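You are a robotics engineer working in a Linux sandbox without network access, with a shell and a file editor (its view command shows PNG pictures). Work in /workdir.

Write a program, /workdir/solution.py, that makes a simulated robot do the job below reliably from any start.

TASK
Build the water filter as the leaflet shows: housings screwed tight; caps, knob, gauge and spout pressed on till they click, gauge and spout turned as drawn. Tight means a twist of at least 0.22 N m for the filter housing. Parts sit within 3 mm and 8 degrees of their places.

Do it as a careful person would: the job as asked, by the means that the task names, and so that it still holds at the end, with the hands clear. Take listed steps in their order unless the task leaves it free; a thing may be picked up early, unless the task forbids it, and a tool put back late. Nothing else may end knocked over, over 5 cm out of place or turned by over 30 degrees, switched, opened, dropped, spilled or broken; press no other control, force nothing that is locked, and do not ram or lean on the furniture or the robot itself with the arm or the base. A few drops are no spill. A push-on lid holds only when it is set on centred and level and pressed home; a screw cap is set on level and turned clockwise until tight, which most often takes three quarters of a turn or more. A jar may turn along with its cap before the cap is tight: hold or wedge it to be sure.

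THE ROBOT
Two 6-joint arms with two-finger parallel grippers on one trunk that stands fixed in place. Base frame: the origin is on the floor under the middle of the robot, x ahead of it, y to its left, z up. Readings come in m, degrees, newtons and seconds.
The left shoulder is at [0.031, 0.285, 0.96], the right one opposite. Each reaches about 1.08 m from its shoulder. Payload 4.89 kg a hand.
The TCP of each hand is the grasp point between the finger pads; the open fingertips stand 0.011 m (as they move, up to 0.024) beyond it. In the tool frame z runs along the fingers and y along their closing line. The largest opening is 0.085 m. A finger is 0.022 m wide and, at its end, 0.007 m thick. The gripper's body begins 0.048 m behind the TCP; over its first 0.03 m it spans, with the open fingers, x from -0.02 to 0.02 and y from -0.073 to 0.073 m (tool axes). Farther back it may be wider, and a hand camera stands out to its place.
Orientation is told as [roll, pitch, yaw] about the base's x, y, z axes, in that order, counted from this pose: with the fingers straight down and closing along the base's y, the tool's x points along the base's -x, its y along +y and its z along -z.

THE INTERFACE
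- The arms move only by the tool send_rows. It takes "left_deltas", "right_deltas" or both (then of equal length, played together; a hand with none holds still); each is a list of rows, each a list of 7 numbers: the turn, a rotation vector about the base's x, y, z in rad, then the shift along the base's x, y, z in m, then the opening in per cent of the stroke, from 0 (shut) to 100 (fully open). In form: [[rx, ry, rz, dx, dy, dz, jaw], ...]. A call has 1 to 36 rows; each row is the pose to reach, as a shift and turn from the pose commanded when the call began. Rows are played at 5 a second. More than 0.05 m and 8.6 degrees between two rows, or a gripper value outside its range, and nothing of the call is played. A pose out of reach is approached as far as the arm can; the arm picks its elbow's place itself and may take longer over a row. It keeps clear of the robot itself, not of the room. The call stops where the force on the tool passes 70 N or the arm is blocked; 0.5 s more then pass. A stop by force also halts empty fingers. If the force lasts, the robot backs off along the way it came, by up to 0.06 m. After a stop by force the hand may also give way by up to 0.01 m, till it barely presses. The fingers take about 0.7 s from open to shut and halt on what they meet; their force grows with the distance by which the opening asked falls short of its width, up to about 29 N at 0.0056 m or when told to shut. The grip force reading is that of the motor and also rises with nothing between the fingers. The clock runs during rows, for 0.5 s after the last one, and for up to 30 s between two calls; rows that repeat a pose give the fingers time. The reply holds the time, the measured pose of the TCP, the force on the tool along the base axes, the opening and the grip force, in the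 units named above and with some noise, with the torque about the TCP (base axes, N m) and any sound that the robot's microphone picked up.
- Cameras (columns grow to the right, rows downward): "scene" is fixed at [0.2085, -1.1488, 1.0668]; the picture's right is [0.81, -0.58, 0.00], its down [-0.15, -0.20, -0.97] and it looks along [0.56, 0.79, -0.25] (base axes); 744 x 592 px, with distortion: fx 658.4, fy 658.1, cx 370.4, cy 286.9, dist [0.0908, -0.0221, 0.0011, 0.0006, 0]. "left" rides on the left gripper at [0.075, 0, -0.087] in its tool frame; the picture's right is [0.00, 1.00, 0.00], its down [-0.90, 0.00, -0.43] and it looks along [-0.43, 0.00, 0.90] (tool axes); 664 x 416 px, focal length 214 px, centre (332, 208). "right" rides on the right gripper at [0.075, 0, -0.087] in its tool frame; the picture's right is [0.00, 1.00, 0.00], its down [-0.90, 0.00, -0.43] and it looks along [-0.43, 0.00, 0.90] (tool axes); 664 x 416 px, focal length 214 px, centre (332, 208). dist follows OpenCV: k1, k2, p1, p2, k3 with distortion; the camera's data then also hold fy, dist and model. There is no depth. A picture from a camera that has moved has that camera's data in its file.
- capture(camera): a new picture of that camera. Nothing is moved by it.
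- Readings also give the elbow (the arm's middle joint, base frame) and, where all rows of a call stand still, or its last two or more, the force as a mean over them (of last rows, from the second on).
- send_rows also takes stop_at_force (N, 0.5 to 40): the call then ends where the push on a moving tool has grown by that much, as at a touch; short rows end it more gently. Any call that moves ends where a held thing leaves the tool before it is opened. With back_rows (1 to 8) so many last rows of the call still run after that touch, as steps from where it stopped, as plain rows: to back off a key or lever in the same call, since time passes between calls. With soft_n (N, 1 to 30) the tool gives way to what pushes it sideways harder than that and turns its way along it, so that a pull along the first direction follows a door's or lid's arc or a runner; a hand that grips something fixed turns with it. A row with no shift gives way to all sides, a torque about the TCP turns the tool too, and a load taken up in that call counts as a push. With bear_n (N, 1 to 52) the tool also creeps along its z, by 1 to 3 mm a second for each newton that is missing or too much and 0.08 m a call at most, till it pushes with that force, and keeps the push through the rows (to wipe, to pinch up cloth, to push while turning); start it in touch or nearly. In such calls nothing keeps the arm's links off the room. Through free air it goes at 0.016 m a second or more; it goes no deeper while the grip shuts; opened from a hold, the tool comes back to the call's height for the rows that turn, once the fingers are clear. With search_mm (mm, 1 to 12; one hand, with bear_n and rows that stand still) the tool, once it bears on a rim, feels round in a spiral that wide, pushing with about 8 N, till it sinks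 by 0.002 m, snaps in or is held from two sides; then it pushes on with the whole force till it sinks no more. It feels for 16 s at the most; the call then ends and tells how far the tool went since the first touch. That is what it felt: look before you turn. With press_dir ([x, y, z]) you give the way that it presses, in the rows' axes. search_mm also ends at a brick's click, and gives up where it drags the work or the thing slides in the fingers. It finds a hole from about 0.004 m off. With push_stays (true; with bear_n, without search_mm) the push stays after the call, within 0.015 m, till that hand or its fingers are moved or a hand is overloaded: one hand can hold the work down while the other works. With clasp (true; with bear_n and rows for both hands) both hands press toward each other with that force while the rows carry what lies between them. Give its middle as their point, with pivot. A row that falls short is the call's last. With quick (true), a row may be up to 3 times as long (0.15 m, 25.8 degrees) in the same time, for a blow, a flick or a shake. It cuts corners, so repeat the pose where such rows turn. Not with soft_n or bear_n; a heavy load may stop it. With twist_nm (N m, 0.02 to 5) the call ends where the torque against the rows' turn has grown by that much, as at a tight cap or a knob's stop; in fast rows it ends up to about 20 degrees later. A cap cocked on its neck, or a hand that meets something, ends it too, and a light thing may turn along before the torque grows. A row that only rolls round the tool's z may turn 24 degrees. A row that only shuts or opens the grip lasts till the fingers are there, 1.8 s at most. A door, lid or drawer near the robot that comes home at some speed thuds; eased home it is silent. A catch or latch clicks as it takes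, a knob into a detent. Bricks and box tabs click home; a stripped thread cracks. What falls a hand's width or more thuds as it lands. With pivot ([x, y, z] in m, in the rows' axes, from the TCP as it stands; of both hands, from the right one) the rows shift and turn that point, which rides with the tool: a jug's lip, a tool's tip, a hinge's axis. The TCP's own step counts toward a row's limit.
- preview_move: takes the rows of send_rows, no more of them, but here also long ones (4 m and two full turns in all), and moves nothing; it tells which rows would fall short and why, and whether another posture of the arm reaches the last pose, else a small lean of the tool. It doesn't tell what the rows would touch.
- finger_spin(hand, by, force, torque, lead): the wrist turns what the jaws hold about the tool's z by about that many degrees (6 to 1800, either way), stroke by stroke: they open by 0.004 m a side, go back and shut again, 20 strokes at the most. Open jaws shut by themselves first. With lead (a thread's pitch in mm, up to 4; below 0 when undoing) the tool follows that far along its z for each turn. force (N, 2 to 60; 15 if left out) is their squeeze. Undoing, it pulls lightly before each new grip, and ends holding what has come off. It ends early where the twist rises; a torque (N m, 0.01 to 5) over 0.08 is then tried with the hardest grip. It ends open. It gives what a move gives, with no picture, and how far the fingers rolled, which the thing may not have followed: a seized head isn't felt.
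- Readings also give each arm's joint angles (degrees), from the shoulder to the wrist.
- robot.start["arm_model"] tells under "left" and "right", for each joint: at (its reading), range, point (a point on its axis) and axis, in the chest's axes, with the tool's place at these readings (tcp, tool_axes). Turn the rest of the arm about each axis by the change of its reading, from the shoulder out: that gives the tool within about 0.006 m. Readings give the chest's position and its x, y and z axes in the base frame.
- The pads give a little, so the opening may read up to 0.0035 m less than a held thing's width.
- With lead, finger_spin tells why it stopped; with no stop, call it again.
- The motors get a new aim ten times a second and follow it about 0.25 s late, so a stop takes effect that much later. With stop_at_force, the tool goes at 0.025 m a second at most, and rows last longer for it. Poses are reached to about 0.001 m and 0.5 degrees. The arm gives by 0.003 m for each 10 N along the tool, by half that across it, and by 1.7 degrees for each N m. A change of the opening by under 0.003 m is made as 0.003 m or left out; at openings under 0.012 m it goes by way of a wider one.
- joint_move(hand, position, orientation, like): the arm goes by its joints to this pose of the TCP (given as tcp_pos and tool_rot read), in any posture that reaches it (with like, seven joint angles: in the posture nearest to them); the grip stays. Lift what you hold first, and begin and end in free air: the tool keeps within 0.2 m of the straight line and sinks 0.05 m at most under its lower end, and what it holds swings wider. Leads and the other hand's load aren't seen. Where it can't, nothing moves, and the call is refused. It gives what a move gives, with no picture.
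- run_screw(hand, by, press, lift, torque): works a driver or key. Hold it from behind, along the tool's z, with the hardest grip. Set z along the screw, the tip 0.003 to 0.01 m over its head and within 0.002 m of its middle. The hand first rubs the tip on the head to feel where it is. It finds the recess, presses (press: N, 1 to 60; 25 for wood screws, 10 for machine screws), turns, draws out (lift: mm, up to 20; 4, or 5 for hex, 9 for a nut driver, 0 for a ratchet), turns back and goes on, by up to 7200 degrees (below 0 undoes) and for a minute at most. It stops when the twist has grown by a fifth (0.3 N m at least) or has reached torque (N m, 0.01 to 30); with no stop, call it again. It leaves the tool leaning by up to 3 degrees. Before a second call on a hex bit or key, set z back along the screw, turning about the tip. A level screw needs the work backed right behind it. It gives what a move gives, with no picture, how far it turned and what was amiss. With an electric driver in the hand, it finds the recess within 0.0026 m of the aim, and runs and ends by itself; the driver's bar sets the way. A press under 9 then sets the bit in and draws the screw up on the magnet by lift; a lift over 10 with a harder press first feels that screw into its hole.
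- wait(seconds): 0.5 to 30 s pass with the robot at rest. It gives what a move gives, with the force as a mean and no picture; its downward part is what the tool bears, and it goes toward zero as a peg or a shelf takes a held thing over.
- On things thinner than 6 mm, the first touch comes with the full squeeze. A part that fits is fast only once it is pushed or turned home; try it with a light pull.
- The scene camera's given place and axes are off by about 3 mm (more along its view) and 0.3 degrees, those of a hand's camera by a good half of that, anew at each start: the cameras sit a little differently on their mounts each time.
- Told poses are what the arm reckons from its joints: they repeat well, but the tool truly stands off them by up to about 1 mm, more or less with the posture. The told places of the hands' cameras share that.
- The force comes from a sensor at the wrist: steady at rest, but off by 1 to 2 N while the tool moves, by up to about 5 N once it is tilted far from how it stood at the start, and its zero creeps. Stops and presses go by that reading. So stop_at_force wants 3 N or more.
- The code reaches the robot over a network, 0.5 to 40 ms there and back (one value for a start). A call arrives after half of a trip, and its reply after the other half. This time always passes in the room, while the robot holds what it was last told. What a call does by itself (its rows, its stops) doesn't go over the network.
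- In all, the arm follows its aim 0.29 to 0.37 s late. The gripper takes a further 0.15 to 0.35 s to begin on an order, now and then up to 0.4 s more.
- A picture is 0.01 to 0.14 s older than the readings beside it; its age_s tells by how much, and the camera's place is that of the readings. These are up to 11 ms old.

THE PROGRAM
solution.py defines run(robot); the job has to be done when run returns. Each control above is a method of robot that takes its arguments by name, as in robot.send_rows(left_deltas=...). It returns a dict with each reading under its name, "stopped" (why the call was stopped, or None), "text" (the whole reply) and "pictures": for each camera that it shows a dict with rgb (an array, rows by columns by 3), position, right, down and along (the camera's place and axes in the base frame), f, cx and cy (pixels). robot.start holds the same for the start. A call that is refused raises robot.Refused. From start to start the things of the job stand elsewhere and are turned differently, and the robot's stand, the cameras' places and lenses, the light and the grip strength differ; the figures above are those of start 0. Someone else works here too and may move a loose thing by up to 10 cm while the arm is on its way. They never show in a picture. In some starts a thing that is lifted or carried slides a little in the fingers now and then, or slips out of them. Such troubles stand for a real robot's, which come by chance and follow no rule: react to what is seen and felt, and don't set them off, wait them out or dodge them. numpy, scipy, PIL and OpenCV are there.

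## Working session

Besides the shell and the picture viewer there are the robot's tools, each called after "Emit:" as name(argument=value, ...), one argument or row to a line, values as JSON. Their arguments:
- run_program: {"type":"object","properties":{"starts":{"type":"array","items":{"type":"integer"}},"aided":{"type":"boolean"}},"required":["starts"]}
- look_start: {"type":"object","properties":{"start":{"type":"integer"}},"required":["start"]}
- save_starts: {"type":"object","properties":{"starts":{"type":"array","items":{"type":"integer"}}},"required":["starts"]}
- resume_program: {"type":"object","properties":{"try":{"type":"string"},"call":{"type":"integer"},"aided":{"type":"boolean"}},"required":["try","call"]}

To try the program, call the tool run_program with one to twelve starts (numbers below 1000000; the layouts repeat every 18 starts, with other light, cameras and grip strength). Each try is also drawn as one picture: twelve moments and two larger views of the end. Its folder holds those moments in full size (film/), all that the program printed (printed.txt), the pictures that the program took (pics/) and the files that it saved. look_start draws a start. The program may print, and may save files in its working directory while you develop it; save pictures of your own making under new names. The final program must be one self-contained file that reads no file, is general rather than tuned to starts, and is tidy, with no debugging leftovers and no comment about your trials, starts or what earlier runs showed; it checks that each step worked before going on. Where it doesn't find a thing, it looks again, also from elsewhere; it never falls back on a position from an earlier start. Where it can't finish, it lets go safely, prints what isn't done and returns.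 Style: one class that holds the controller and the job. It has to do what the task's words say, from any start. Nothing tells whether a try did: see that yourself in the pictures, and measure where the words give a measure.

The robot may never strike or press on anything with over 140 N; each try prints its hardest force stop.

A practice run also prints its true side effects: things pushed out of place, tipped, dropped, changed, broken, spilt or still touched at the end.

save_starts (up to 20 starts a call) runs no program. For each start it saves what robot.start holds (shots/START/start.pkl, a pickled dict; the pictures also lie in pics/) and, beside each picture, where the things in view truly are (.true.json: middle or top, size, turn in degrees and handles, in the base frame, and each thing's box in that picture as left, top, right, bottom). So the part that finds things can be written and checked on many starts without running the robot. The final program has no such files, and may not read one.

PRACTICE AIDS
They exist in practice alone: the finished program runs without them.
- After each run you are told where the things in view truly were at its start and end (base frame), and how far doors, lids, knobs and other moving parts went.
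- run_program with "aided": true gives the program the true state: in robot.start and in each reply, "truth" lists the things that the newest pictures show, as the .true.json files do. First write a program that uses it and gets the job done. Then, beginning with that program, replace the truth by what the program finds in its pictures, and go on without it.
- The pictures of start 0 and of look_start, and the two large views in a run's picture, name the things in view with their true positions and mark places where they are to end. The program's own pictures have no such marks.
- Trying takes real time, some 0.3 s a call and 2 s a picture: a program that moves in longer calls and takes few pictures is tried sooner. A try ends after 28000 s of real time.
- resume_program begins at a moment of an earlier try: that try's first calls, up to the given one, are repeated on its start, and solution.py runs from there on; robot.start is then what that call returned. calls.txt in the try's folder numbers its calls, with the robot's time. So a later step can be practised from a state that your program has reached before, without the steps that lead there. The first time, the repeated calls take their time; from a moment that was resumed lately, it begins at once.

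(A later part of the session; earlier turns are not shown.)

```bash
cd /workdir && cat src/b_vision.py
```

```text
# Vision

def project(view, points):
    local = (points - view.place) @ view.axes.T
    return view.centre + view.f * local[..., :2] / np.maximum(local[..., 2:], 1e-3)


def sample(image, pixels):
    rows = pixels.reshape(-1, pixels.shape[-2], 2).astype(np.float32)
    found = [cv2.remap(image, rows[first:first + 30000], None, cv2.INTER_LINEAR)
             for first in range(0, len(rows), 30000)]
    return np.concatenate(found).reshape(pixels.shape[:-1] + image.shape[2:])


def hidden(view, bodies):
    """The view without the pixels that the bodies (each a set of points) cover."""
    free = view.free.copy()
    for points in bodies:
        border = cv2.convexHull(np.clip(project(view, points), -9999, 9999).round().astype(np.int32))
        cv2.fillConvexPoly(free, border, 0)
        cv2.polylines(free, [border], True, 0, 3)
    return Record(**{**vars(view), 'free': free})


def remounted(view, mount):
    """The view with its camera shifted (mm) and turned along and about its own axes."""
    return Record(**{**vars(view), 'place': view.place + mount[:3] @ view.axes / 1000,
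                     'axes': pose(0, *mount[3:])[:3, :3] @ view.axes})


def blurred(view):
    """The view with wide edges, for a coarse search."""
    return Record(**{**vars(view), 'grain': cv2.GaussianBlur(view.grain, (0, 0), 2)})


def make_view(picture, tool, opening):
    """A picture with its camera, edge directions and colour classes; the hand itself is masked out."""
    rgb = picture['rgb'].astype(np.float32)
    left, _, right = np.linalg.svd([picture['right'], picture['down'], picture['along']])
    view = Record(place=np.array(picture['position']), axes=left @ right, f=picture['f'],
                  centre=(picture['cx'] - 0.5, picture['cy'] - 0.5),
                  free=np.pad(np.ones(np.subtract(rgb.shape[:2], 6), np.uint8), 3))
    view = hidden(view, apply(tool, corners(hand_boxes(opening)[:7])))
    view.rgb = picture['rgb']  #D

    pixels = cv2.blur(rgb, (5, 5))[view.free > 0]
    darkest = pixels.min(1)
    low, high = np.percentile(darkest, [80, 96])
    rgb /= pixels[(darkest >= low) & (darkest <= high)].mean(0)

    even = cv2.GaussianBlur(np.sqrt(rgb), (0, 0), 0.6)
    grey = even.mean(2, keepdims=True)
    view.shades = np.dstack([grey, 2 * (even - grey)])
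    smooth = cv2.GaussianBlur(view.shades, (0, 0), 0.7)
    gx, gy = (cv2.Sobel(smooth, -1, *order, scale=1 / 8) for order in ((1, 0), (0, 1)))
    xx, yy, xy = (gx * gx).sum(2), (gy * gy).sum(2), (gx * gy).sum(2)
    energy = xx + yy + max(6 * float(np.median((xx + yy)[view.free > 0])), 0.006 ** 2)
    view.grain = np.dstack([(xx - yy) / energy, 2 * xy / energy])

    logs = np.log(cv2.blur(rgb, (3, 3)) + 0.004)
    red, blue, light = logs[..., 0] - logs[..., 1], logs[..., 2] - logs[..., 1], logs.mean(2)
    view.tints = np.dstack([red, blue, light])
    plain = (abs(red) < 0.17) & (abs(blue) < 0.3)
    classes = {'red': (red > 0.5) & (blue > -0.7), 'yellow': (red > 0) & (blue + 2 * red < -0.15),
               'teal': (red < -0.3) & (blue < 0.22), 'blue': (red < -0.3) & (blue > 0.25),
               'white': plain & (light - 2 * blue > -0.8), 'black': plain & (light - 2 * blue < -0.65),
               'grey': plain, 'wood': red - blue > 0.42,
               'busy': cv2.blur(norm(view.grain, axis=2) * view.free, (15, 15)) > 0.16}
    view.classes = {name: mask.astype(np.uint8) for name, mask in classes.items()}
    return view


def outline(view, shape, shifts=None):
    """Where a shape's edges lie in the picture, which way they run there, and which of them face the camera.

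    With shifts, all three are given for each shift.
    """
    shape = placed(shape, np.c_[view.axes, -view.axes @ view.place]).T[:, None]
    points = shape[:3].copy()
    if shifts is not None:
        shape = shape.astype(np.float32)
        points = shape[:3] + (view.axes @ shifts.T).astype(np.float32)[..., None]
    along, round_ = shape[3:6], shape[12, 0] != 0
    seen = np.minimum((points * shape[6:9]).sum(0), (points * shape[9:12]).sum(0)) <= 0
    if round_.any():
        axis, radius = along[..., round_], shape[12][:, round_]
        side = np.cross(points[..., round_], axis, axis=0)
        distance = np.sqrt((side * side).sum(0)) + 1e-9
        sine = np.clip(radius / distance, -1, 1)
        points[..., round_] += radius / distance * (side * np.sqrt(1 - sine ** 2) + np.cross(side, axis, axis=0) * sine)
        seen[:, round_] &= abs(sine) < 0.8
    flat = points[:2] / np.maximum(points[2], 1e-3)
    run = along[:2] - flat * along[2]
    run /= np.sqrt((run * run).sum(0)) + 1e-12
    found = np.dstack([view.f * flat[0] + view.centre[0], view.f * flat[1] + view.centre[1]]), np.dstack(run), seen
    return found if shifts is not None else [each[0] for each in found]


def in_sight(view, shape):
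    """Which of a shape's edges face the camera and are not covered."""
    pixels, _, seen = outline(view, shape)
    return seen & (sample(view.free, pixels[None])[0] > 0)


def average(views, points, shifts, doubt, measure):
    """For each shift of the points, the mean of what the nearby views measure on their free pixels.

    The doubt is the share of one view's worth of nothing that is added, so that little evidence counts little.
    """
    shifts = np.zeros((1, 3)) if shifts is None else shifts
    total, count = np.zeros(len(shifts)), np.full(len(shifts), doubt * len(points))
    for view in views:
        near = norm(points.mean(0) + shifts - view.place, axis=1) < 0.44
        if near.any():
            pixels, values, seen = measure(view, shifts[near])
            seen = seen * sample(view.free, pixels)
            total[near] += (values * seen).sum(1)
            count[near] += seen.sum(1)
    return total / count


def agreement(view, pixels, run):
    """Near 1 where an edge of the picture runs the given way, near -1 where one runs across it."""
    grain, x, y = sample(view.grain, pixels), run[..., 0], run[..., 1]
    return grain[..., 0] * (y * y - x * x) - 2 * grain[..., 1] * x * y


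def match(views, shape, shifts=None):
    """How well the pictures' edges run along those of the shape, from about 0 to 1, for each shift."""
    def measure(view, near):
        pixels, run, seen = outline(view, shape, near)
        return pixels, agreement(view, pixels, run), seen
    return average(views, shape[:, :3], shifts, 0.15, measure)


def share(views, colour, spots, shifts=None):
    """The share of the spots that show this colour, for each shift."""
    def measure(view, near):
        pixels = project(view, spots + near[:, None])
        return pixels, sample(view.classes[colour], pixels), 1.0
    return average(views, spots, shifts, 0.15, measure)


def nearest_edges(view, shape, reach):
    """For each sample of a shape: the strongest edge within reach (pixels), its normal and its weight."""
    pixels, run, seen = outline(view, shape)
    normal = np.c_[-run[:, 1], run[:, 0]]
    steps = np.arange(-reach - 1, reach + 1.01, 0.5)
    lines = pixels[:, None] + steps[:, None] * normal[:, None]
    profile = sum(sample(view.shades, lines + side * run[:, None]) for side in (-1, 0, 1)) / 3
    slope = norm(profile[:, 2:] - profile[:, :-2], axis=2)
    before, here, after, steps = slope[:, :-2], slope[:, 1:-1], slope[:, 2:], steps[2:-2]
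    peaks = np.where((here >= after) & (here > before), here, 0) * np.exp(-0.5 * (steps / reach) ** 2)
    best = np.arange(len(pixels)), peaks.argmax(1)
    curve = np.minimum(before[best] - 2 * here[best] + after[best], -1e-6)
    offsets = steps[best[1]] + 0.25 * np.clip((before[best] - after[best]) / curve, -2, 2)
    edges = pixels + offsets[:, None] * normal
    free = sample(view.free, np.stack([pixels, edges])).min(0)
    return edges, normal, np.clip(peaks.max(1) / 0.04, 0, 1) * seen * free


def fit(model, spread, reaches):
    """The values that lay model(values), a list of views and shapes, onto the pictures' edges.

    The spread tells how far each value is expected from zero; one without spread stays there.
    """
    basis = np.diag(np.array(spread, float))[np.nonzero(spread)]
    units = np.zeros(len(basis))
    for reach in reaches:
        found = [nearest_edges(view, shape, reach) for view, shape in model(units @ basis)]
        edges, normals, weights = (np.concatenate(column) for column in zip(*found))

        def misses(at):
            return ((np.vstack([outline(*pair)[0] for pair in model(at @ basis)]) - edges) * normals).sum(1)

        miss = misses(units)
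        slopes = np.array([(misses(units + 0.01 * axis) - miss) / 0.01 for axis in np.eye(len(units))]).T
        step = np.zeros(len(units))
        for _ in range(8):
            weighted = slopes.T * weights / (1 + ((miss + slopes @ step) / (reach / 5)) ** 2)
            step = -np.linalg.solve(weighted @ slopes + np.eye(len(units)), weighted @ miss + units)
        units = units + step
    return units @ basis


def align(views, shape, start, frame, spread, reaches=(2.5, 2, 1.5, 1.5)):
    """The match and the pose of a shape, fitted from a start by shifts and turns in the given frame."""
    def model(change):
        moved = placed(shape, nudged(start, change, frame))
        return [(view, moved) for view in views]
    found = nudged(start, fit(model, spread, reaches), frame)
    return match(views, placed(shape, found))[0], found


def shows_yaw(kind, matrix):
    return bool(kind.period) or 8 < tilt(matrix) < 172


def align_resting(views, kind, start):
    """The match and the pose of a part that keeps its height and, but for its sway, its tilt."""
    spread = [3, 3, 0, kind.sway, kind.sway, 5 * shows_yaw(kind, start)]
    return align(views, kind.shape, start, pose(middle(kind, start)), spread)


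def best_of(fits):
    return max(fits, key=lambda entry: entry[0])


def scan(views, shape, starts, shifts, cost=0.0):
    """The start and shift, as one pose, at which the shape matches best; the cost is taken off per metre."""
    scores = [match(views, placed(shape, start), shifts) - cost * norm(shifts, axis=1) for start in starts]
    start, shift = np.unravel_index(np.argmax(scores), np.shape(scores))
    return pose(shifts[shift]) @ starts[start]


def crispness(views, shape):
    """Like the match, but only edges that lie within a fraction of a pixel count."""
    def measure(view, _):
        pixels, run, seen = outline(view, shape)
        edges = nearest_edges(view, shape, 3)[0]
        return pixels[None], agreement(view, pixels, run) * np.exp(-((edges - pixels) ** 2).sum(1)), seen
    return average(views, shape[:, :3], None, 0.15, measure)[0]


def identify(views, kind, centre, level):
    """The pose of a part near this centre that lies any way, on or a little over this level."""
    coarse, shifts = [blurred(view) for view in views], lattice(15, 3, range(0, 29, 4))
    step, thinned = 15 if kind.height < 0.05 else 9, kind.shape[::len(kind.shape) // 40]
    fits = []
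    for lean, spin in {*kind.rests, *product(range(0, 181, step), [spin for _, spin in kind.rests])}:
        usual = (lean, spin) in kind.rests
        count = 360 * (1 if kind.period and kind is not GAUGE else np.sin(np.radians(lean))) // step + 1
        starts = [pose([*centre[:2], level]) @ lying(kind, lean, spin, yaw) for yaw in np.arange(count) * 360 / count]
        scores = np.array([match(coarse, placed(thinned, start), shifts) for start in starts])
        for index in np.argsort(-scores.max(1))[:6 if usual else 2]:
            start, sway = pose(shifts[scores[index].argmax()]) @ starts[index], 1 if usual else 6
            found = align(views, kind.shape, start, pose(middle(kind, start)), [3, 3, 3, sway, sway, 8],
                          (5, 4, 3, 2, 1.5))[1]
            fits.append((crispness(views, placed(kind.shape, found)) + 0.03 * usual, found))
    FITS[:] = fits  #D
    return laid_flat(views, kind, best_of(fits)[1])


def laid_flat(views, kind, found):
    """The pose, set at the nearest right angle on the nearest level if it matches about as well so."""
    flat = leaned(found, 90 * round(tilt(found) / 90), middle(kind, found))
    level = min(LEVELS, key=lambda level: abs(level - lowest(kind, flat)))
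    score, flat = align_resting(views, kind, resting(kind, flat, level))
    return flat if score > match(views, placed(kind.shape, found))[0] - 0.08 else found


FITS, WAYS = [], []  #D
def settle(views, kind, guess):
    """The match and the pose of a loose part near a guess, at the same tilt and height."""
    yaws = range(-9, 10, 3) if shows_yaw(kind, guess) else [0]
    starts = [nudged(guess, [0, 0, 0, 0, 0, yaw], pose(middle(kind, guess))) for yaw in yaws]
    return align_resting(views, kind, scan(views, kind.shape, starts, lattice(9, 1)))


def search(views, kind, colour, cells, most, lean, spin):
    """The best matches and poses of a part that rests in this way on any of the cells."""
    rest = lying(kind, lean, spin)
    anchor = kind.spots[0] if kind.core is None else kind.spots[0] * UP
    cells = cells + apply(rest, anchor)[2] * UP
    for gate in dict.fromkeys(['busy', colour]):
        cells = cells[share(views, gate, np.zeros((1, 3)), cells) > 0.45]
    if kind.core is not None and lean < 8:
        cells = cells[np.argsort(-match(views, placed(kind.core[::2], pose(-anchor)), cells))[:800]]
    period = 360 if lean % 180 else 0 if kind is GAUGE else kind.period
    found = []
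    for yaw in np.arange(0, period or 1, 6 if kind is SPOUT else 10):
        turned = pose(yaw=yaw) @ rest
        turned[:3, 3] -= apply(turned, anchor)
        shape = placed(kind.shape, turned)
        places = cells[share(views, colour, apply(turned, kind.spots), cells) > 0.5]
        for thinning, keep in ((7, 500), (3, 80)):
            places = places[np.argsort(-match(views, shape[::thinning], places))[:keep]]
        found += [(score, place, turned) for score, place in zip(match(views, shape, places), places)]
    best = []
    for _, place, turned in sorted(found, key=lambda entry: -entry[0]):
        start = turned.copy()
        start[:3, 3] += place
        if len(best) < most and all(norm((start - other)[:2, 3]) > 0.02 for other in best):
            best.append(start)
    fits = [align_resting(views, kind, start) for start in best]
    beside = ring_of(0.007, 0, 24)  # a match on a long straight edge is just as good a little farther along
    return [(score, found) for score, found in fits
            if score > match(views, placed(kind.shape, found), beside).max() + 0.08]


def tints_at(views, points):
    """The mean redness, blueness and lightness at the points, over the views that show them."""
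    pixels = [project(view, points)[None] for view in views]
    weights = [sample(view.free, at)[0, :, None] / norm(points[0] - view.place) ** 2 + 1e-6
               for view, at in zip(views, pixels)]
    return sum(sample(view.tints, at)[0] * weight for view, at, weight in zip(views, pixels, weights)) / sum(weights)


def bore_seen(views, matrix):
    """From -1 to 1: whether the underside of a part in this pose is darker in its middle than at its rim."""
    votes, weights = 0.0, 0.3
    for view in views:
        toward = view.place - matrix[:3, 3]
        facing = max(-matrix[:3, 2] @ toward / norm(toward), 0)
        inner, outer = (np.median(tints_at([view], apply(matrix, ring_of(radius, 0, 16)))[:, 2])
                        for radius in (0.003, 0.007))
        votes += facing * np.clip((outer - inner - 0.25) / 0.15, -1, 1)
        weights += facing
    return votes / weights


def right_way_up(views, kind, found):
    """The match and the pose of a cap, gauge or knob, turned end for end if its outline and its bore tell so."""
    fits = [settle(views, kind, start) for start in (found, found @ pose(kind.height * UP, pitch=180))]
    WAYS[:] = [(round(s, 2), round(crispness(views, placed(kind.shape, p)), 2), round(bore_seen(views, p), 2), round(tilt(p))) for s, p in fits]  #D
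    return max(fits, key=lambda entry: entry[0] + 0.2 * bore_seen(views, entry[1]))


def read_dial(views, gauge):
    """The gauge's pose, turned so that the red, yellow and green band of its dial lies as in its shape."""
    red, blue, _ = tints_at(views, apply(gauge, ring_of(10.5, 24, 360) / 1000)).T
    angles = (np.arange(360) + 30) % 360 - 30
    bands = [angles < 22, (22 <= angles) & (angles < 67), (67 <= angles) & (angles < 210)]
    pairs = [(red, 1.0 * bands[0] + 0.2 * bands[1] - 0.7 * bands[2]), (blue, -1.0 * bands[1] - 0.4 * bands[2])]
    scores = sum(np.array([(seen - seen.mean()) @ np.roll(drawn, turn) for turn in range(360)]) for seen, drawn in pairs)
    return gauge @ pose(yaw=scores.argmax())
```

```bash
cd /workdir && sed -n 1,400p src/c_class.py
```

```text
class FilterBuilder:
    """The controller and the job.

    One hand works at a time. A part is 'loose', 'started' on its thread, 'placed' or, once that has been seen,
    'done'. A setback that can be made good is raised as a RuntimeError, and a lost thing as a LookupError.
    """

    def __init__(self, robot):
        self.robot = robot
        self.reply = robot.start
        self.hand = 'left'
        self.opening = STROKE
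        self.held = None
        self.clicked = False
        self.idle_force = self.idle_torque = np.zeros(3)
        self.mounts = {}
        self.base = None
        self.tops = self.ground = np.full(MAP.shape[:2], DECK)
        self.back = np.inf
        self.homes = []
        self.rails = []
        self.liked_yaw = 0
        self.parts = [Record(name=name, kind=kind, colour=colour, socket=socket, state='loose',
                             seat=pose([*place, height - TABLE], yaw=yaw), pose=None, grip=None, home=None,
                             left_at=None, radius=np.inf, leads=[], doubts=[])
                      for name, kind, colour, socket, place, height, yaw in STEPS]

    def log(self, *words):  #D
        with open('log.txt', 'a') as f:  #D
            print('%6.1f %5.0f' % (self.reply.get('time', 0), time.process_time()), *words, file=f)  #D
  #D
    def note(self, tag, part, score, matrix, view=None, shapes=None):  #D
        centre = middle(part.kind, matrix) if part else apply(matrix, [0, 0, 0.026])  #D
        truth = [t for t in self.truth or [] if norm(np.array(t['centre']) - centre) < 0.04 and  #D
                 (part.name.strip(' 123').split()[-1] if part else 'base') in t['name']]  #D
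        told = ''  #D
        if truth:  #D
            t = min(truth, key=lambda t: norm(np.array(t['centre']) - centre))  #D
            told = 'err %s yaw %.0f tilt %s' % (np.round(1000 * (centre - t['centre']), 1), t['yaw'], t['tilt'])  #D
        self.log('  ', tag, '%.2f' % score, np.round(1000 * centre, 1), 'tilt %.1f yaw %.1f' % (tilt(matrix), heading(matrix)), told)  #D
        if view is not None:  #D
            image = cv2.resize((255 * (view.rgb[..., ::-1] / 255.0) ** 0.6).astype(np.uint8), None, fx=3, fy=3, interpolation=cv2.INTER_CUBIC)  #D
            for shape in shapes or [placed(part.kind.shape, matrix)]:  #D
                pixels, _, seen = outline(view, shape)  #D
                for x, y in np.clip(pixels[seen] * 3 + 1, -999, 9999).round().astype(int).tolist():  #D
                    cv2.circle(image, (x, y), 1, (0, 255, 0), -1)  #D
            x, y = np.clip(project(view, centre) * 3, [250, 250], [1742, 998]).astype(int)  #D
            cv2.imwrite('d_%06.1f_%s_%s.jpg' % (self.reply.get('time', 0), part.name.replace(' ', ''), tag), image[y - 250:y + 250, x - 250:x + 250])  #D
  #D
    def tell(self, part, start, goal, best):  #D
        kind = part.kind  #D
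        self.log('   plan', best.hand, 'cost %.1f' % best.cost, 'lean %.0f' % (180 - tilt(best.grip)), 'yaw %.0f -> %.0f' % (heading(start @ best.grip), heading(goal @ best.spin @ best.grip)), (1000 * best.grip[:3, 3]).round(1), 'gaps %.0f %.0f' % (1000 * self.gap(hand_boxes(kind.to_grip), (start @ best.grip)[None], part)[0], 1000 * self.gap(hand_boxes(kind.to_free), (goal @ best.spin @ best.grip)[None], part)[0]))  #D
  #D
    def inject(self, part, start, end):  #D
        if not hasattr(self, 'rng'):  #D
            self.rng, self.dropped = np.random.default_rng(int(1e4 * self.robot.start['left_tcp_pos'][0]) + TEST.get('seed', 0)), set()  #D
        if apart(start, end)[0] > 0.1 and part.name not in self.dropped:  #D
            self.dropped.add(part.name)  #D
            if self.rng.random() < TEST.get('drop', 0) and any(w in part.name for w in TEST.get('which', [''])):  #D
                count = int(np.clip(1.5 * max(apart(start, end)[0] / 0.045, apart(start, end)[1] / 7) + 1, 4, 35))  #D
                times = np.arange(1, count + 1) / count  #D
                tools = between(self.hand, start, end, times ** 2 * (3 - 2 * times))[0]  #D
                first = int(self.rng.uniform(0.05, 0.6) * count)  #D
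                rows = [[*Rotation.from_matrix(t[:3, :3] @ start[:3, :3].T).as_rotvec().tolist(), *(t - start)[:3, 3].tolist(), 0.0 if n < first else 100 * part.kind.to_free / STROKE] for n, t in enumerate(tools[:first + 3])]  #D
                self.reply = self.robot.send_rows(**{f'{self.hand}_deltas': rows})  #D
                self.opening = part.kind.to_free  #D
                self.log('INJECTED DROP', part.name, self.tool()[:3, 3].round(3), self.reply.get('heard'))  #D
                self.lose(part)  #D
                raise RuntimeError('it slipped out of the fingers')  #D
  #D
    # The job

    def build(self):
        try:
            self.get_bearings()
            for part in self.parts:
                if TEST:  #D
                    needs = [p for p in self.parts[:self.parts.index(part)] if (p.seat[:2, 3] == part.seat[:2, 3]).all()]  #D
                    if any(w in part.name for w in TEST.get('only', [''])) and all(p.state == 'done' for p in needs):  #D
                        try:  #D
                            self.install(part)  #D
                        except (RuntimeError, LookupError) as trouble:  #D
                            self.log('GAVE UP', part.name, trouble)  #D
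                            print('GAVE UP', part.name, trouble)  #D
                            self.get_free()  #D
                    continue  #D
                self.install(part)
        except (RuntimeError, LookupError, self.robot.Refused) as trouble:
            print(f'Stopped: {trouble}.')
            self.log('STOPPED', trouble)  #D
        try:
            self.get_free()
            self.park()
        except (RuntimeError, self.robot.Refused) as trouble:
            print(f'The {self.hand} hand could not be parked: {trouble}.')
        left = [part.name for part in self.parts if part.state != 'done']
        print('Not done: ' + ', '.join(left) + '.' if left else 'The water filter is built.')
        self.log('END', left)  #D

    def install(self, part):
        """Works on a part till it is seen in its place; later tries turn the hand other ways."""
        upset = False
        for yaw in 2 * (0, 0, 0, 50, -50, 90, -90):
            self.log('==', part.name)  #D
            self.liked_yaw = yaw
            try:
                if upset:
                    upset = False
                    self.get_free()
                    self.check_base()
                if part.state == 'loose':
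                    self.fetch(part)
                if part.state == 'started':
                    self.screw(part)
                if part.state == 'placed':
                    self.confirm(part)
                    return
            except RuntimeError as setback:
                print(f'{part.name}: {setback}.')
                self.log('SETBACK', setback)  #D
                upset = True
        raise RuntimeError(f'the {part.name} could not be fitted')

    def fetch(self, part):
        """Takes a loose part to its socket or, if that can't be done in one go, a step nearer to it."""
        views = self.inspect(part)
        plan = self.plan(part, part.pose, self.entry_pose(part), direct=True)
        if plan:
            self.tell(part, part.pose, self.entry_pose(part), plan)  #D
            self.pick(part, plan, views)
            self.insert(part, plan)
        else:
            self.rearrange(part, views)

    def entry_pose(self, part):
        """Where the hand takes a part: a housing to the top of the thread, a seal over the rim of its neck."""
        return raised(self.base @ part.seat, {'screw': THREAD_TRAVEL, 'drop': 0.021}.get(part.kind.finish, 0))

    def is_seated(self, part, views):
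        kind, seat = part.kind, self.base @ part.seat
        sway = 1 if kind is SPOUT else 3
        yaws = range(-16, 17) if kind.period and kind is not GAUGE else [0]
        start = scan(views, kind.shape, [seat @ pose(yaw=yaw) for yaw in yaws], np.zeros((1, 3)))
        spread = [2, 2, 1, sway, sway, 4 if kind.period else 0]
        score, found = align(views, kind.shape, start, pose(middle(kind, seat)), spread, (4, 3, 2, 1.5))
        if kind is GAUGE:
            found = read_dial(views, found)
        self.note('confirm', part, score, found, views[-1])  #D
        local = inv(seat) @ found
        askew = abs(wrap(heading(local), kind.period)) if kind.period else 0
        self.log('      seat off', (1000 * local[:3, 3]).round(1), 'askew %.1f' % askew)  #D
        return score > kind.least - 0.13 and norm(local[:3, 3]) < 0.0025 and max(tilt(local), askew) < 6

    def pick(self, part, plan, views):
        kind, before = part.kind, part.pose
        self.use(plan.hand)
        lift = self.lift_over(part, before @ plan.grip)
        self.travel(raised(before @ plan.grip, lift), kind.to_grip)
        close = self.look()
        if not self.sight(part, [*views, close]) or match([close], placed(kind.shape, part.pose))[0] < kind.least / 2:
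            self.leave(part, before)
            raise RuntimeError('it is no longer where it was')
        if apart(before, part.pose)[1] > 15:
            self.leave(part, part.pose)
            raise RuntimeError('it lies otherwise than it seemed')
        tool = part.pose @ plan.grip
        self.move(raised(tool, lift - 0.008))
        self.tare()
        self.move(tool, step=0.006, stop_at_force=6)
        self.leave(part, part.pose)
        if self.tool()[2, 3] - tool[2, 3] > 0.002:
            raise RuntimeError('the fingers met something on the way down')
        self.ease()
        self.squeeze(part)
        part.grip = inv(part.pose) @ self.tool()
        self.move(raised(tool, kind.entry + HOVER if self.on_base(part.pose[:3, 3]) else 0.025), step=0.015)

    def insert(self, part, plan):
        kind = part.kind
        for _ in range(3):
            goal = self.line_up(part, lambda: self.entry_pose(part) @ plan.spin, kind.entry, on_base=True)
            if self.push_home(part, goal):
                break
            self.ease()
            self.move(raised(self.tool(), kind.entry + HOVER - self.height_over(part, goal)), step=0.015)
        else:
            raise RuntimeError('it does not go home')
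        if kind.finish == 'screw':
            part.pose, part.state = goal, 'started'
            return
        part.pose, part.state = self.base @ part.seat, 'placed'
        if kind.period == 360:
            self.turn_true(part)
        self.release()
        self.withdraw(part)

    def height_over(self, part, goal):
        return (self.tool() - goal @ part.grip)[2, 3]

    def lower(self, part, goal, enough):
        """Lowers the held part onto its goal, and feels for the way in if it stops more than enough short."""
        kind = part.kind
        if any(w in part.name for w in TEST.get('offset', [])) and not hasattr(part, 'misaimed'):  #D
            part.misaimed = np.random.default_rng(int(self.reply['time'] * 10)).uniform(0, 7)  #D
            goal = pose(0.0016 * np.array([np.cos(part.misaimed), np.sin(part.misaimed), 0])) @ goal @ pose(yaw=2 * (kind is GRID))  #D
            self.log('MISAIM', np.cos(part.misaimed).round(2), np.sin(part.misaimed).round(2))  #D
            self.move(raised(goal @ part.grip, kind.entry + HOVER))  #D
        if any(w in part.name for w in TEST.get('twist', [])) and not hasattr(part, 'twisted'):  #D
            part.twisted, goal = True, goal @ pose(yaw=12)  #D
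            self.move(raised(goal @ part.grip, kind.entry + HOVER))  #D
        if kind is GRID:
            return self.tap_in(part, goal)
        self.move(raised(goal @ part.grip, -0.009 if kind is SEAL else -0.004), step=0.005, stop_at_force=5)
        self.log('   lowered: short %.1f' % (1000 * self.height_over(part, goal)), self.reading('force'))  #D
        if kind is not SEAL and self.height_over(part, goal) > enough:
            self.bear(10, search_mm=4)
            self.log('   searched: short %.1f' % (1000 * self.height_over(part, goal)), self.reading('force'))  #D
            self.ease(sideways=True)
            if kind.period == 360 and self.height_over(part, goal) < enough:
                self.turn_true(part)

    def tap_in(self, part, goal):
        """Lowers the grid gently, and again a little aside or turned as long as it meets the rim of the tray."""
        for x, y, yaw in ((0, 0, 0), (1, 0, 0), (0, 1, 0), (-1, 0, 0), (0, -1, 0), (0, 0, 2), (0, 0, -2)):
            tool = nudged(goal, [x, y, 0, 0, 0, yaw], goal) @ part.grip
            self.move(raised(tool, part.kind.entry + 0.003))
            self.move(raised(tool, -0.004), step=0.002, stop_at_force=3.5)
            self.log('   tapped: short %.1f' % (1000 * self.height_over(part, goal)))  #D
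            if self.height_over(part, goal) < 0.002:
                return
            self.move(raised(tool, part.kind.entry + 0.003))

    def push_home(self, part, goal):
        """Sets the held part into its socket and, if it is one to be pressed on, presses till it clicks."""
        self.clicked = False
        if part.kind.finish != 'press':
            self.lower(part, goal, 0.002)
            return self.height_over(part, goal) < 0.002
        self.lower(part, goal, 0.006)
        for force in (18, 26, 34):
            if not self.clicked and -0.004 < self.height_over(part, goal) < 0.006:
                self.bear(force)
                self.log('   pressed', force, 'short %.1f' % (1000 * self.height_over(part, goal)), self.reading('force'), self.clicked)  #D
        return self.clicked

    def turn_true(self, part):
        """Turns the gauge or the spout, which is held on its post, till it points as drawn."""
        self.ease(sideways=True)
        for _ in range(3):
            self.sight_held(self.look())
            found = self.tool() @ inv(part.grip)
            askew = wrap(heading(found) - heading(self.base @ part.seat))
            self.log('   askew %.1f' % askew)  #D
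            tool = nudged(self.tool(), [0, 0, 0, 0, 0, -askew], pose(found[:3, 3]))
            if abs(askew) < 2.5 or self.gap(hand_boxes(part.kind.to_free), tool[None])[0] < 0.001:
                return
            self.move(tool, twist_nm=0.5)

    def confirm(self, part):
        """Checks in a picture, and if in doubt in more of them, that the part sits in its place."""
        for again in (False, True):
            if again and part.kind is SEAL:
                self.push_down(part)
            views = [self.look_at(part, -35) if again else self.look()]
            if not self.is_seated(part, views):
                views.append(self.look_at(part, 35))
                self.sight_base(views)
                if not self.is_seated(part, views):
                    continue
            part.state = 'done'
            return
        part.state = 'loose'
        self.leave(part, part.pose)
        raise RuntimeError('it is not seen in its place')

    def push_down(self, part):
        """Pushes a seal that hangs on its neck down, with a finger on either side of the neck."""
        opening = 0.0495
        for yaw in (0, 90):
            grips = [pose(yaw=yaw + turn) @ tool_pose(0.0055 * UP, pitch=lean) @ pose(-fingertip(opening) * UP)
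                     for lean in (0, -8, 8, -16, 16) for turn in (0, 180)]
            tools = part.pose @ np.array(grips)
            for hand in sorted(SIDES, key=lambda hand: hand != self.hand):
                free = np.isfinite(self.costs(hand, part, tools, opening, lift=0.04))
                if free.any():
                    self.use(hand)
                    self.travel(raised(tools[free.argmax()], 0.04), opening)
                    self.move(tools[free.argmax()], step=0.005, stop_at_force=8)
                    self.log('   pushed down', (1000 * (self.tool() - tools[free.argmax()])[2, 3]).round(1))  #D
                    self.move(raised(self.tool(), 0.04), step=0.02)
                    break

    def rearrange(self, part, views):
        """Sets a part down elsewhere, a step nearer to a pose from which it can be fitted."""
        kind, seat, spots = part.kind, self.entry_pose(part), self.free_spots(part)
        choices = []
        for rest in self.stands(part, spots):
            plan = self.plan(part, part.pose, rest)
            then = plan and self.plan(part, rest, seat, direct=True)
            if then:
                choices.append((plan.cost + then.cost + 3 * apart(rest, part.pose)[0], plan, rest))
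        if not choices and tilt(part.pose) > 45:
            for spot, (lean, spin), yaw in product(spots, kind.rests[1:3], (90, -90, 50, -50, 130, -130)):
                rest = pose(spot) @ lying(kind, lean, spin, yaw)
                plan = lean < tilt(part.pose) + 45 and self.plan(part, part.pose, rest)
                then = plan and self.plan(part, rest, self.stands(part, [spot])[0] if lean < 135 else rest)
                if then:
                    choices.append((plan.cost + then.cost + 3 * apart(rest, part.pose)[0] + lean / 9, plan, rest))
        if not choices:
            raise RuntimeError('there is no way to grip it')
        _, plan, rest = min(choices, key=lambda choice: choice[0])
        self.log('   rearrange', round(tilt(rest)), rest[:3, 3].round(3), round(heading(rest)), len(choices))  #D
        self.tell(part, part.pose, rest, plan)  #D
        self.pick(part, plan, views)
        self.set_down(part, rest @ plan.spin)

    def stands(self, part, spots):
        """Poses in which a part stays upright: on the free spots or, for the spout, on the peg it came from."""
        if part.kind is SPOUT:
            return [pose(part.home[:3, 3]) @ pose(yaw=heading(part.home) + yaw) for yaw in range(0, 360, 30)]
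        return [pose(spot) @ lying(part.kind, 0, yaw=heading(self.entry_pose(part)) + yaw)
                for spot in spots for yaw in ((0, 90, 180, 270) if part.kind.period else (0,))]

    def set_down(self, part, goal):
        on_peg = part.kind is SPOUT and tilt(goal) < 8
        self.line_up(part, lambda: goal, part.kind.entry if on_peg else 0.005, on_base=False)
        if on_peg:
            self.lower(part, goal, 0.004)
        else:
            self.move(raised(goal @ part.grip, -0.01), step=0.003, stop_at_force=3.5)
        part.pose = self.tool() @ inv(part.grip)
        self.leave(part, part.pose)
        self.release()
        self.withdraw(part)

    def put_aside(self, part):
        """Puts a held part back where it stood or, if that was no good place, upright on a free spot."""
        goals = np.array([part.pose] + [stand @ spin for stand in self.stands(part, self.free_spots(part))
                                        for spin in SPINS[:9 if part.kind.period else 36]])
        costs = self.costs(self.hand, part, goals @ part.grip, part.kind.to_free, lift=0.03)
        costs[0] += 9 if self.on_base(part.pose[:3, 3]) or tilt(part.pose) > 8 else -2
        self.set_down(part, goals[costs.argmin()])

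    def get_free(self):
        """Puts aside what the hand holds, or else lets go of it, and lifts the hand clear."""
        part = self.held
        if part and part.state == 'loose':
            try:
                self.put_aside(part)
            except RuntimeError:
                if self.held:
                    self.move(raised(self.tool(), -0.17), step=0.006, stop_at_force=4)
                    part.pose = None
                    self.leave(part, self.tool() @ inv(part.grip))
        self.release()
        if self.tool()[2, 3] < 0.89:
            self.move(self.within_reach(raised(self.tool(), 0.9 - self.tool()[2, 3])), step=0.025)

    def leave(self, part, place):
        """Notes where a part was last known, so that it is looked at closely and, if need be, sought round there."""
        part.left_at, part.radius, part.leads = middle(part.kind, place), 0.17, []

    def lose(self, part):
        """Notes that the held part is gone; one that fell over its socket is first looked for there."""
        self.held = None
        if part.state == 'loose':
            seat, part.pose = self.base @ part.seat, None
            self.leave(part, self.tool() @ inv(part.grip))
            if norm((part.left_at - seat[:3, 3])[:2]) < 0.012:
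                falls_home = part.kind.finish in ('set', 'drop')
                part.pose, part.state = (seat, 'placed') if falls_home else (self.entry_pose(part), 'loose')

    # Screwing

    def screw(self, part):
        """Turns a housing clockwise, stroke by stroke, till it bears the twist that is asked."""
        hand, start = self.plan_strokes(part)
        snug = False
        for _ in range(20):
            if not self.held:
                self.grip_again(part, hand, start)
                self.squeeze(part)
            axis = pose(part.pose[:3, 3])
            if snug and self.tighten(axis):
                part.pose, part.state = self.base @ part.seat, 'placed'
                self.release()
                self.withdraw(part)
                return
            arc = axis @ np.array([pose(yaw=-5 * n) for n in range(1, 34)]) @ inv(axis) @ self.tool()
            arc = arc[:np.argmin([*np.isfinite(self.costs(self.hand, part, arc, HOUSING.to_free)), False])]
            if len(arc) > 2:
                before = heading(self.tool())
                snug = bool(self.play(arc, bear_n=4, press_dir=[0, 0, -1], twist_nm=0.15))
                turned = wrap(before - heading(self.tool()) - 90) + 90
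                self.log('   stroke', self.hand, round(turned), snug, self.reading('tcp_pos'), self.reading('force'), self.reading('wrist_torque'))  #D
                part.pose[2, 3] = max(part.pose[2, 3] - THREAD_PITCH * turned / 360, TABLE + part.seat[2, 3])
            self.release()
        raise RuntimeError('it does not get tight')

    def grip_again(self, part, hand, grip):
```

```bash
cd /workdir && sed -n 401,700p src/c_class.py
```

```text
        """Brings the open fingers round a housing, at the start of a stroke."""
        part.pose = pose(part.pose[:3, 3]) @ pose(yaw=heading(self.base))
        tool = part.pose @ grip
        if hand == self.hand and apart(tool, self.tool())[0] < 0.012 and abs(tilt(tool) - tilt(self.tool())) < 3:
            self.move(tool)
        else:
            self.withdraw(part)
            self.use(hand)
            self.travel(raised(tool, self.lift_over(part, tool)), HOUSING.to_grip)
            self.sight_base([self.look()])
            part.pose[:2, 3] = self.entry_pose(part)[:2, 3]
            self.move(part.pose @ grip, step=0.006, stop_at_force=6)

    def tighten(self, axis):
        for _ in range(14):
            self.play([axis @ pose(yaw=-2) @ inv(axis) @ self.tool()])
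            self.log('   tighten %.3f' % (self.reading('wrist_torque') - self.idle_torque)[2], self.reply.get('heard'))  #D
            if abs(self.reading('wrist_torque') - self.idle_torque)[2] >= TIGHT:
                return True
        return False

    def plan_strokes(self, part):
        """The hand, and its first grip, that can turn the housing farthest with the least lean."""
        choices = []
        for hand, lean in product(SIDES, (0, -8, -16, -24)):
            grips = SPINS @ grip_on(HOUSING, lean)
            seat = self.base @ part.seat
            free = np.isfinite(self.costs(hand, part, seat @ grips, HOUSING.to_grip, lift=0.05))
            for first, grip in enumerate(grips):
                length = np.argmin([*free[first - np.arange(18)], False])
                worth = length + lean / 4 + 3 * (hand == self.hand) - abs(wrap(heading(seat @ grip) - 80)) / 360
                if length > 3:
                    choices.append((worth, hand, grip))
        if not choices:
            raise RuntimeError('no hand can turn it')
        return max(choices, key=lambda choice: choice[0])[1:]

    # Planning

    def base_shape(self):
        """The edges that show on the base as it is now: its open sockets and the parts on it."""
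        done = [part for part in self.parts if part.state == 'done']
        housed = [part.seat[0, 3] for part in done if part.kind is HOUSING]
        shapes = [placed(part.socket, pose([*part.seat[:2, 3], 0])) for part in self.parts
                  if part.socket is not None and part.state != 'done']
        shapes += [placed(part.kind.shape, part.seat) for part in done
                   if not (part.kind is CARTRIDGE or part.kind is RING) or part.seat[0, 3] not in housed]
        return np.vstack(shapes)

    def on_base(self, points, margin=0.0):
        return (abs(apply(inv(self.base), points)[..., :2]) < DECK_HALF + margin).all(-1)

    def obstacles(self, but=None):
        """Points on all that stands on the table; the space under the spout's arch counts as taken."""
        bodies = [np.zeros((0, 3)), *self.rails]
        for part in self.parts:
            if part.socket is not None and self.base is not None:
                bodies.append(apply(self.base, hull_of(part.socket) + [*part.seat[:2, 3], 0]))
            if part.pose is not None and part is not but and part is not self.held:
                bodies.append(apply(part.pose, part.kind.hull))
                if part.kind is SPOUT:
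                    bodies += [bodies[-1][::3] - drop * UP for drop in (0.03, 0.06, 0.09)]
        return np.vstack(bodies)

    def ground_at(self, points):
        cells = np.clip(((points[..., :2] - MAP[0, 0]) / CELL).round().astype(int), 0, np.array(MAP.shape[:2]) - 1)
        return self.ground[cells[..., 0], cells[..., 1]]

    def headroom(self, boxes, frames):
        """How far the boxes stay over the ground and before the things at the back of the table."""
        points = corners(boxes).reshape(-1, 3) @ frames[:, :3, :3].transpose(0, 2, 1) + frames[:, None, :3, 3]
        before = self.back + 0.5 * (points[..., 2] - TABLE) - points[..., 0]
        return np.minimum(points[..., 2] - self.ground_at(points), before).min(1)

    def gap(self, boxes, frames, but=None):
        """How far the boxes stay from the parts and the sockets."""
        points = self.obstacles(but)
        swept = corners(boxes).reshape(-1, 3) @ frames[:, :3, :3].transpose(0, 2, 1) + frames[:, None, :3, 3]
        near = ((points > swept.min((0, 1)) - 0.03) & (points < swept.max((0, 1)) + 0.03)).all(1)
        return distance_to_boxes(points[near], boxes, frames)

    def costs(self, hand, part, tools, opening, lift=0.0):
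        """How awkward each tool pose is for gripping or freeing a part; infinite where it can't be."""
        opened, shut = hand_boxes(opening), hand_boxes(part.kind.width)
        fine = reachable(hand, tools) & reachable(hand, raised(tools, lift)) & (abs(tools[:, 2, 1]) < 0.3)
        fine &= self.headroom(np.vstack([opened[:2], shut[:2]]), tools) > part.kind.graze
        fine &= self.headroom(opened[2:], tools) > 0.008
        gaps = np.zeros(len(tools))
        if fine.any():
            gaps[fine] = self.gap(opened, tools[fine], but=part)
        costs = 300 * np.maximum(0.012 - gaps, 0) + abs(heading(tools) - self.liked_yaw) / 150
        costs += 10 * abs(tools[:, 2, 1])
        return np.where(gaps > 0.002, costs, np.inf)

    def plan(self, part, start, goal, direct=False):
        """The best hand and grip to take a part from a start to a goal, and how it is then turned there.

        A direct plan leads into the part's socket, for which the hand may only lean a little.
        """
        kind = FLAT_SPOUT if part.kind is SPOUT and abs(start[2, 0]) > 0.7 > abs(start[2, 1]) else part.kind
        options = []
        for hand, lean, back, aside in product(SIDES, range(-180, 180, 5), (0, 2, 4, 6, 8), (0, 5, -5)):
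            slant = max(abs(abs(lean) - tilt(matrix)) for matrix in (start, goal))
            depth = kind.depth - back / 1000
            reach = kind.pinch - depth * np.cos(np.radians(lean)) - 0.011 * abs(np.sin(np.radians(lean)))
            if slant < 58 and (abs(lean) < 31 or not direct) and depth > kind.least_depth and reach >= kind.floor:
                effort = slant / 10 + back / 2 + 1000 * max(min(kind.depth, 0.001) - depth, 0) + abs(aside) / 3
                effort += (hand != self.hand) / 2
                options.append((effort, hand, grip_on(kind, lean, back / 1000, aside / 1000)))
        sides, alike = kind.sides, np.arange(0, 36, kind.period // 10 or 1)
        ends = (sides[:, None] + alike) % 36
        over = kind.entry + HOVER + 0.02
        lift = max(kind.height - kind.pinch + 0.04, goal[2, 3] + over - start[2, 3])
        best = Record(cost=np.inf)
        for effort, hand, grip in sorted(options, key=lambda option: option[0]):
            if effort >= best.cost:
                break
            grips = SPINS @ grip
            picks = self.costs(hand, part, start @ grips[sides], kind.to_grip, lift)
            if effort + picks.min() >= best.cost:
                continue
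            places = self.costs(hand, part, goal @ grips, kind.to_free, over)
            totals = effort + picks[:, None] + places[ends]
            side, turn = np.unravel_index(totals.argmin(), totals.shape)
            if totals.min() < best.cost:
                best = Record(cost=totals.min(), hand=hand, grip=grips[sides[side]], spin=SPINS[alike[turn]])
        return best if best.cost < np.inf else None

    def free_spots(self, part):
        """A few level places among the parts' first places, far from everything and near this part."""
        spots = np.dstack([MAP, self.ground])[::4, ::4].reshape(-1, 3)
        border = cv2.convexHull(np.float32(self.homes))
        spots = spots[[cv2.pointPolygonTest(border, (x, y), False) > 0 for x, y, _ in spots.tolist()]]
        around = self.ground_at(spots[:, None] + np.vstack([ring_of(0.015, 0), ring_of(0.035, 0, 16)]))
        spots = spots[(around == spots[:, 2:]).all(1) & (spots[:, 2] <= BOARD)]
        room = np.array([norm(self.obstacles(part)[:, :2] - spot[:2], axis=1).min() for spot in spots])
        worth = np.minimum(room, 0.11) - 0.08 * norm(spots - part.pose[:3, 3], axis=1)
        chosen = []
        for index in np.argsort(-worth):
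            if room[index] > 0.035 and all(norm(spots[index] - other) > 0.07 for other in chosen):
                chosen.append(spots[index])
        return chosen[:6]

    def lift_over(self, part, tool):
        """How far a tool that grips the part has to rise till its fingers are well over it."""
        tips = apply(tool, corners(hand_boxes(part.kind.width)[:2]))
        return apply(part.pose, part.kind.hull)[:, 2].max() + 0.02 - tips[..., 2].min()

    def within_reach(self, tool, span=0.8):
        """The pose, drawn toward the shoulder as far as is needed to reach it."""
        inward = np.array([0.06, 0.42 * SIDES[self.hand], tool[2, 3]]) - tool[:3, 3]
        tools = np.array([pose(share * inward) @ tool for share in np.arange(0, 0.4, 0.005)])
        return tools[np.argmax(reachable(self.hand, tools, span, 180))]

    # Seeing

    def look(self):
        shot = self.robot.capture(camera=self.hand)
        self.truth = shot.get('truth')  #D
        __import__('pickle').dump(dict(tool=self.tool(), width=self.reading('gripper_width'), hand=self.hand, mounts=self.mounts, base=self.base, truth=self.truth, back=self.back, homes=self.homes, rails=self.rails, held=self.held and self.held.name, parts=[{k: v for k, v in vars(p).items() if k not in ('kind', 'socket')} for p in self.parts]), open('k_%06.1f.pkl' % self.reply.get('time', 0), 'wb'))  #D
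        view = make_view(shot['pictures'][self.hand], self.tool(), self.reading('gripper_width'))
        view.hand = self.hand
        return remounted(view, self.mounts.get(self.hand, np.zeros(6)))

    def look_at(self, part, yaw):
        points = apply(part.pose, part.kind.hull)
        place = np.array([*points.mean(0)[:2], max(points[:, 2].max(), BOARD + part.kind.height) + 0.05])
        if abs(place[1] - self.base[1, 3]) > 0.19:
            self.use('left' if place[1] > self.base[1, 3] else 'right')
        return self.look_from(place, yaw)

    def look_from(self, place, yaw):
        """A picture with the open hand at this place or, if there is no room, higher up."""
        for lift in np.arange(0, 0.2, 0.015):
            tool = self.within_reach(tool_pose(place + lift * UP, pitch=-10, yaw=yaw) @ pose([0.01, 0, 0]))
            body = hand_boxes(STROKE), tool[None]
            if min(self.gap(*body)[0], self.headroom(*body)[0]) > 0.02:
                break
        self.travel(tool, STROKE)
        return self.look()

    def look_round(self, yaw):
        """Pictures of the whole table."""
        views = []
        for hand in sorted(SIDES, key=lambda hand: hand != self.hand):
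            self.use(hand)
            for x, y in SURVEY[hand]:
                self.travel(self.within_reach(tool_pose([x, y, 0.912], pitch=-10 * (yaw == 0), yaw=yaw)), STROKE)
                views.append(self.look())
        return views

    def get_bearings(self):
        """Finds the base, measures on it how the hand cameras sit, maps the table and finds the parts."""
        for yaw in (0, 50, -50):
            views = self.look_round(yaw)
            if self.find_base(views):
                break
        else:
            raise LookupError('the base was not found')
        for hand in sorted(SIDES, key=lambda hand: hand != self.hand):
            self.calibrate(hand)
        views = [remounted(view, self.mounts[view.hand]) for view in views]
        self.map_table(views)
        self.find_parts(views)
        found = [part for part in self.parts if part.pose is not None]
        self.homes = [part.home[:2, 3] for part in found] + [self.base[:2, 3]]
        self.back = max(x for x, _ in self.homes) + 0.065
        self.find_rails(views)
        np.save('ground.npy', self.ground)  #D

    def find_base(self, views):
        """Takes each likely neck for each of the three in turn, and tries the base at all yaws about it."""
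        cells = np.dstack([MAP, np.full(MAP.shape[:2], TABLE)]).reshape(-1, 3)
        necks = [found[:3, 3] for _, found in search(views, NECK, 'grey', cells, 10, 0, 0)]
        if not necks:
            return False
        shape = self.base_shape()
        starts = [pose(yaw=yaw) @ pose([-u, -v, 0]) for yaw in range(0, 360, 2) for u, v in NECKS]
        start = scan(views, shape[::2], starts, np.array(necks))
        score, base = align(views, shape, start, start, [3, 3, 0, 0, 0, 2], (4, 3, 2, 1.5))
        self.note('base', None, score, base)  #D
        if score > 0.3:
            self.base = base
        return score > 0.3

    def calibrate(self, hand):
        self.use(hand)
        place = apply(self.base, [-0.05 - 0.08 * SIDES[hand], -0.035, 0.145])
        views = []
        for yaw in np.array([-80, 0, 80]) - 25 * SIDES[hand]:
            self.travel(self.within_reach(tool_pose(place, yaw=yaw)), STROKE)
            views.append(self.look())
        shape = self.base_shape()

        def model(values):
            moved = placed(shape, nudged(self.base, values[:6], self.base))
            return [(remounted(view, values[6:]), moved) for view in views]

        values = fit(model, [3, 3, 0, 0, 0, 3, 3, 3, 4, 0.3, 0.3, 0.3], (8, 6, 5, 4, 3, 2, 1.5, 1.5))
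        self.base, self.mounts[hand] = nudged(self.base, values[:6], self.base), values[6:]
        self.note('calibrate %s' % values.round(1), None, np.mean([match([v], s) for v, s in model(values * np.repeat([0, 1], 6))]), self.base)  #D

    def map_table(self, views):
        """Maps the height of the ground: the table, the base's deck and the wooden boards."""
        cells = np.dstack([MAP, np.full(MAP.shape[:2], BOARD)])
        wood = share(views, 'wood', np.zeros((1, 3)), cells.reshape(-1, 3)).reshape(MAP.shape[:2]) > 0.2
        wood = cv2.morphologyEx(np.uint8(wood & ~self.on_base(cells)), cv2.MORPH_OPEN, np.ones((5, 5)))
        boards = np.zeros_like(wood)
        for border in cv2.findContours(wood, cv2.RETR_EXTERNAL, cv2.CHAIN_APPROX_SIMPLE)[0]:
            rectangle = cv2.minAreaRect(border)
            if min(rectangle[1]) * CELL > 0.12:
                cv2.fillConvexPoly(boards, cv2.boxPoints(rectangle).round().astype(np.int32), 1)
        self.tops = np.where(boards, BOARD, TABLE)
        self.shift_base(self.base)

    def shift_base(self, base):
        """Takes the base, with all that has been put on it, to be in this pose."""
        for part in self.parts:
            if part.state != 'loose':
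                part.pose = base @ inv(self.base) @ part.pose
        self.base = base
        self.ground = np.where(self.on_base(np.dstack([MAP, self.tops])), DECK, self.tops)

    def find_rails(self, views):
        """Finds which way the pairs of rails run on which seals lie."""
        places = [part.pose[:3, 3] for part in self.parts
                  if part.kind is SEAL and part.pose is not None and abs(part.pose[2, 3] - RAILS) < 0.004]
        choices = [[placed(RAIL_PAIR, pose(place, yaw=yaw)) for place in places] for yaw in range(180)]
        pairs = max(choices, key=lambda pairs: sum(match(views, pair)[0] for pair in pairs))
        self.rails = [pair[:, :3] for pair in pairs]


    def find_parts(self, views):
        """Keeps the loose parts that are still seen where they were, and searches for the others."""
        loose = [part for part in self.parts if part.state == 'loose']
        for part in loose:
            if part.pose is not None and settle(views, part.kind, part.pose)[0] < part.kind.least - 0.2:
                self.log('   gone', part.name)  #D
                self.leave(part, part.pose)
                part.pose = None
        order = ['red', 'yellow', 'teal', 'blue', 'black', 'white', 'grey', 'busy']
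        for part in sorted(loose, key=lambda part: (order.index(part.colour), -part.kind.width)):
            alike = [other for other in loose if other.pose is None and other.kind is part.kind
                     and other.colour == part.colour and (other.left_at is None or other is part)]
            if any(other is part for other in alike):
                found = self.search_for(part, views, len(alike))
                for other, place in zip(alike, sorted(found[:len(alike)], key=lambda place: -place[1, 3])):
                    other.pose, other.leads = place, found[len(alike):]
                    other.home = place if other.home is None else other.home
                    self.note('found ' + other.name, other, 0, place)  #D

    def things_like(self, part):
        """The middles and radii of the known things that could be taken for this part."""
        plain = part.colour in ('white', 'black', 'grey', 'busy')
        things = [(middle(other.kind, other.pose), other.kind.width / 2 + other.kind.offset)
                  for other in self.parts if other.pose is not None and (plain or other.colour == part.colour)]
        return things + [((self.base @ other.seat)[:3, 3], 0.008)
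                         for other in self.parts if other.socket is not None and plain]

    def places_for(self, part):
```

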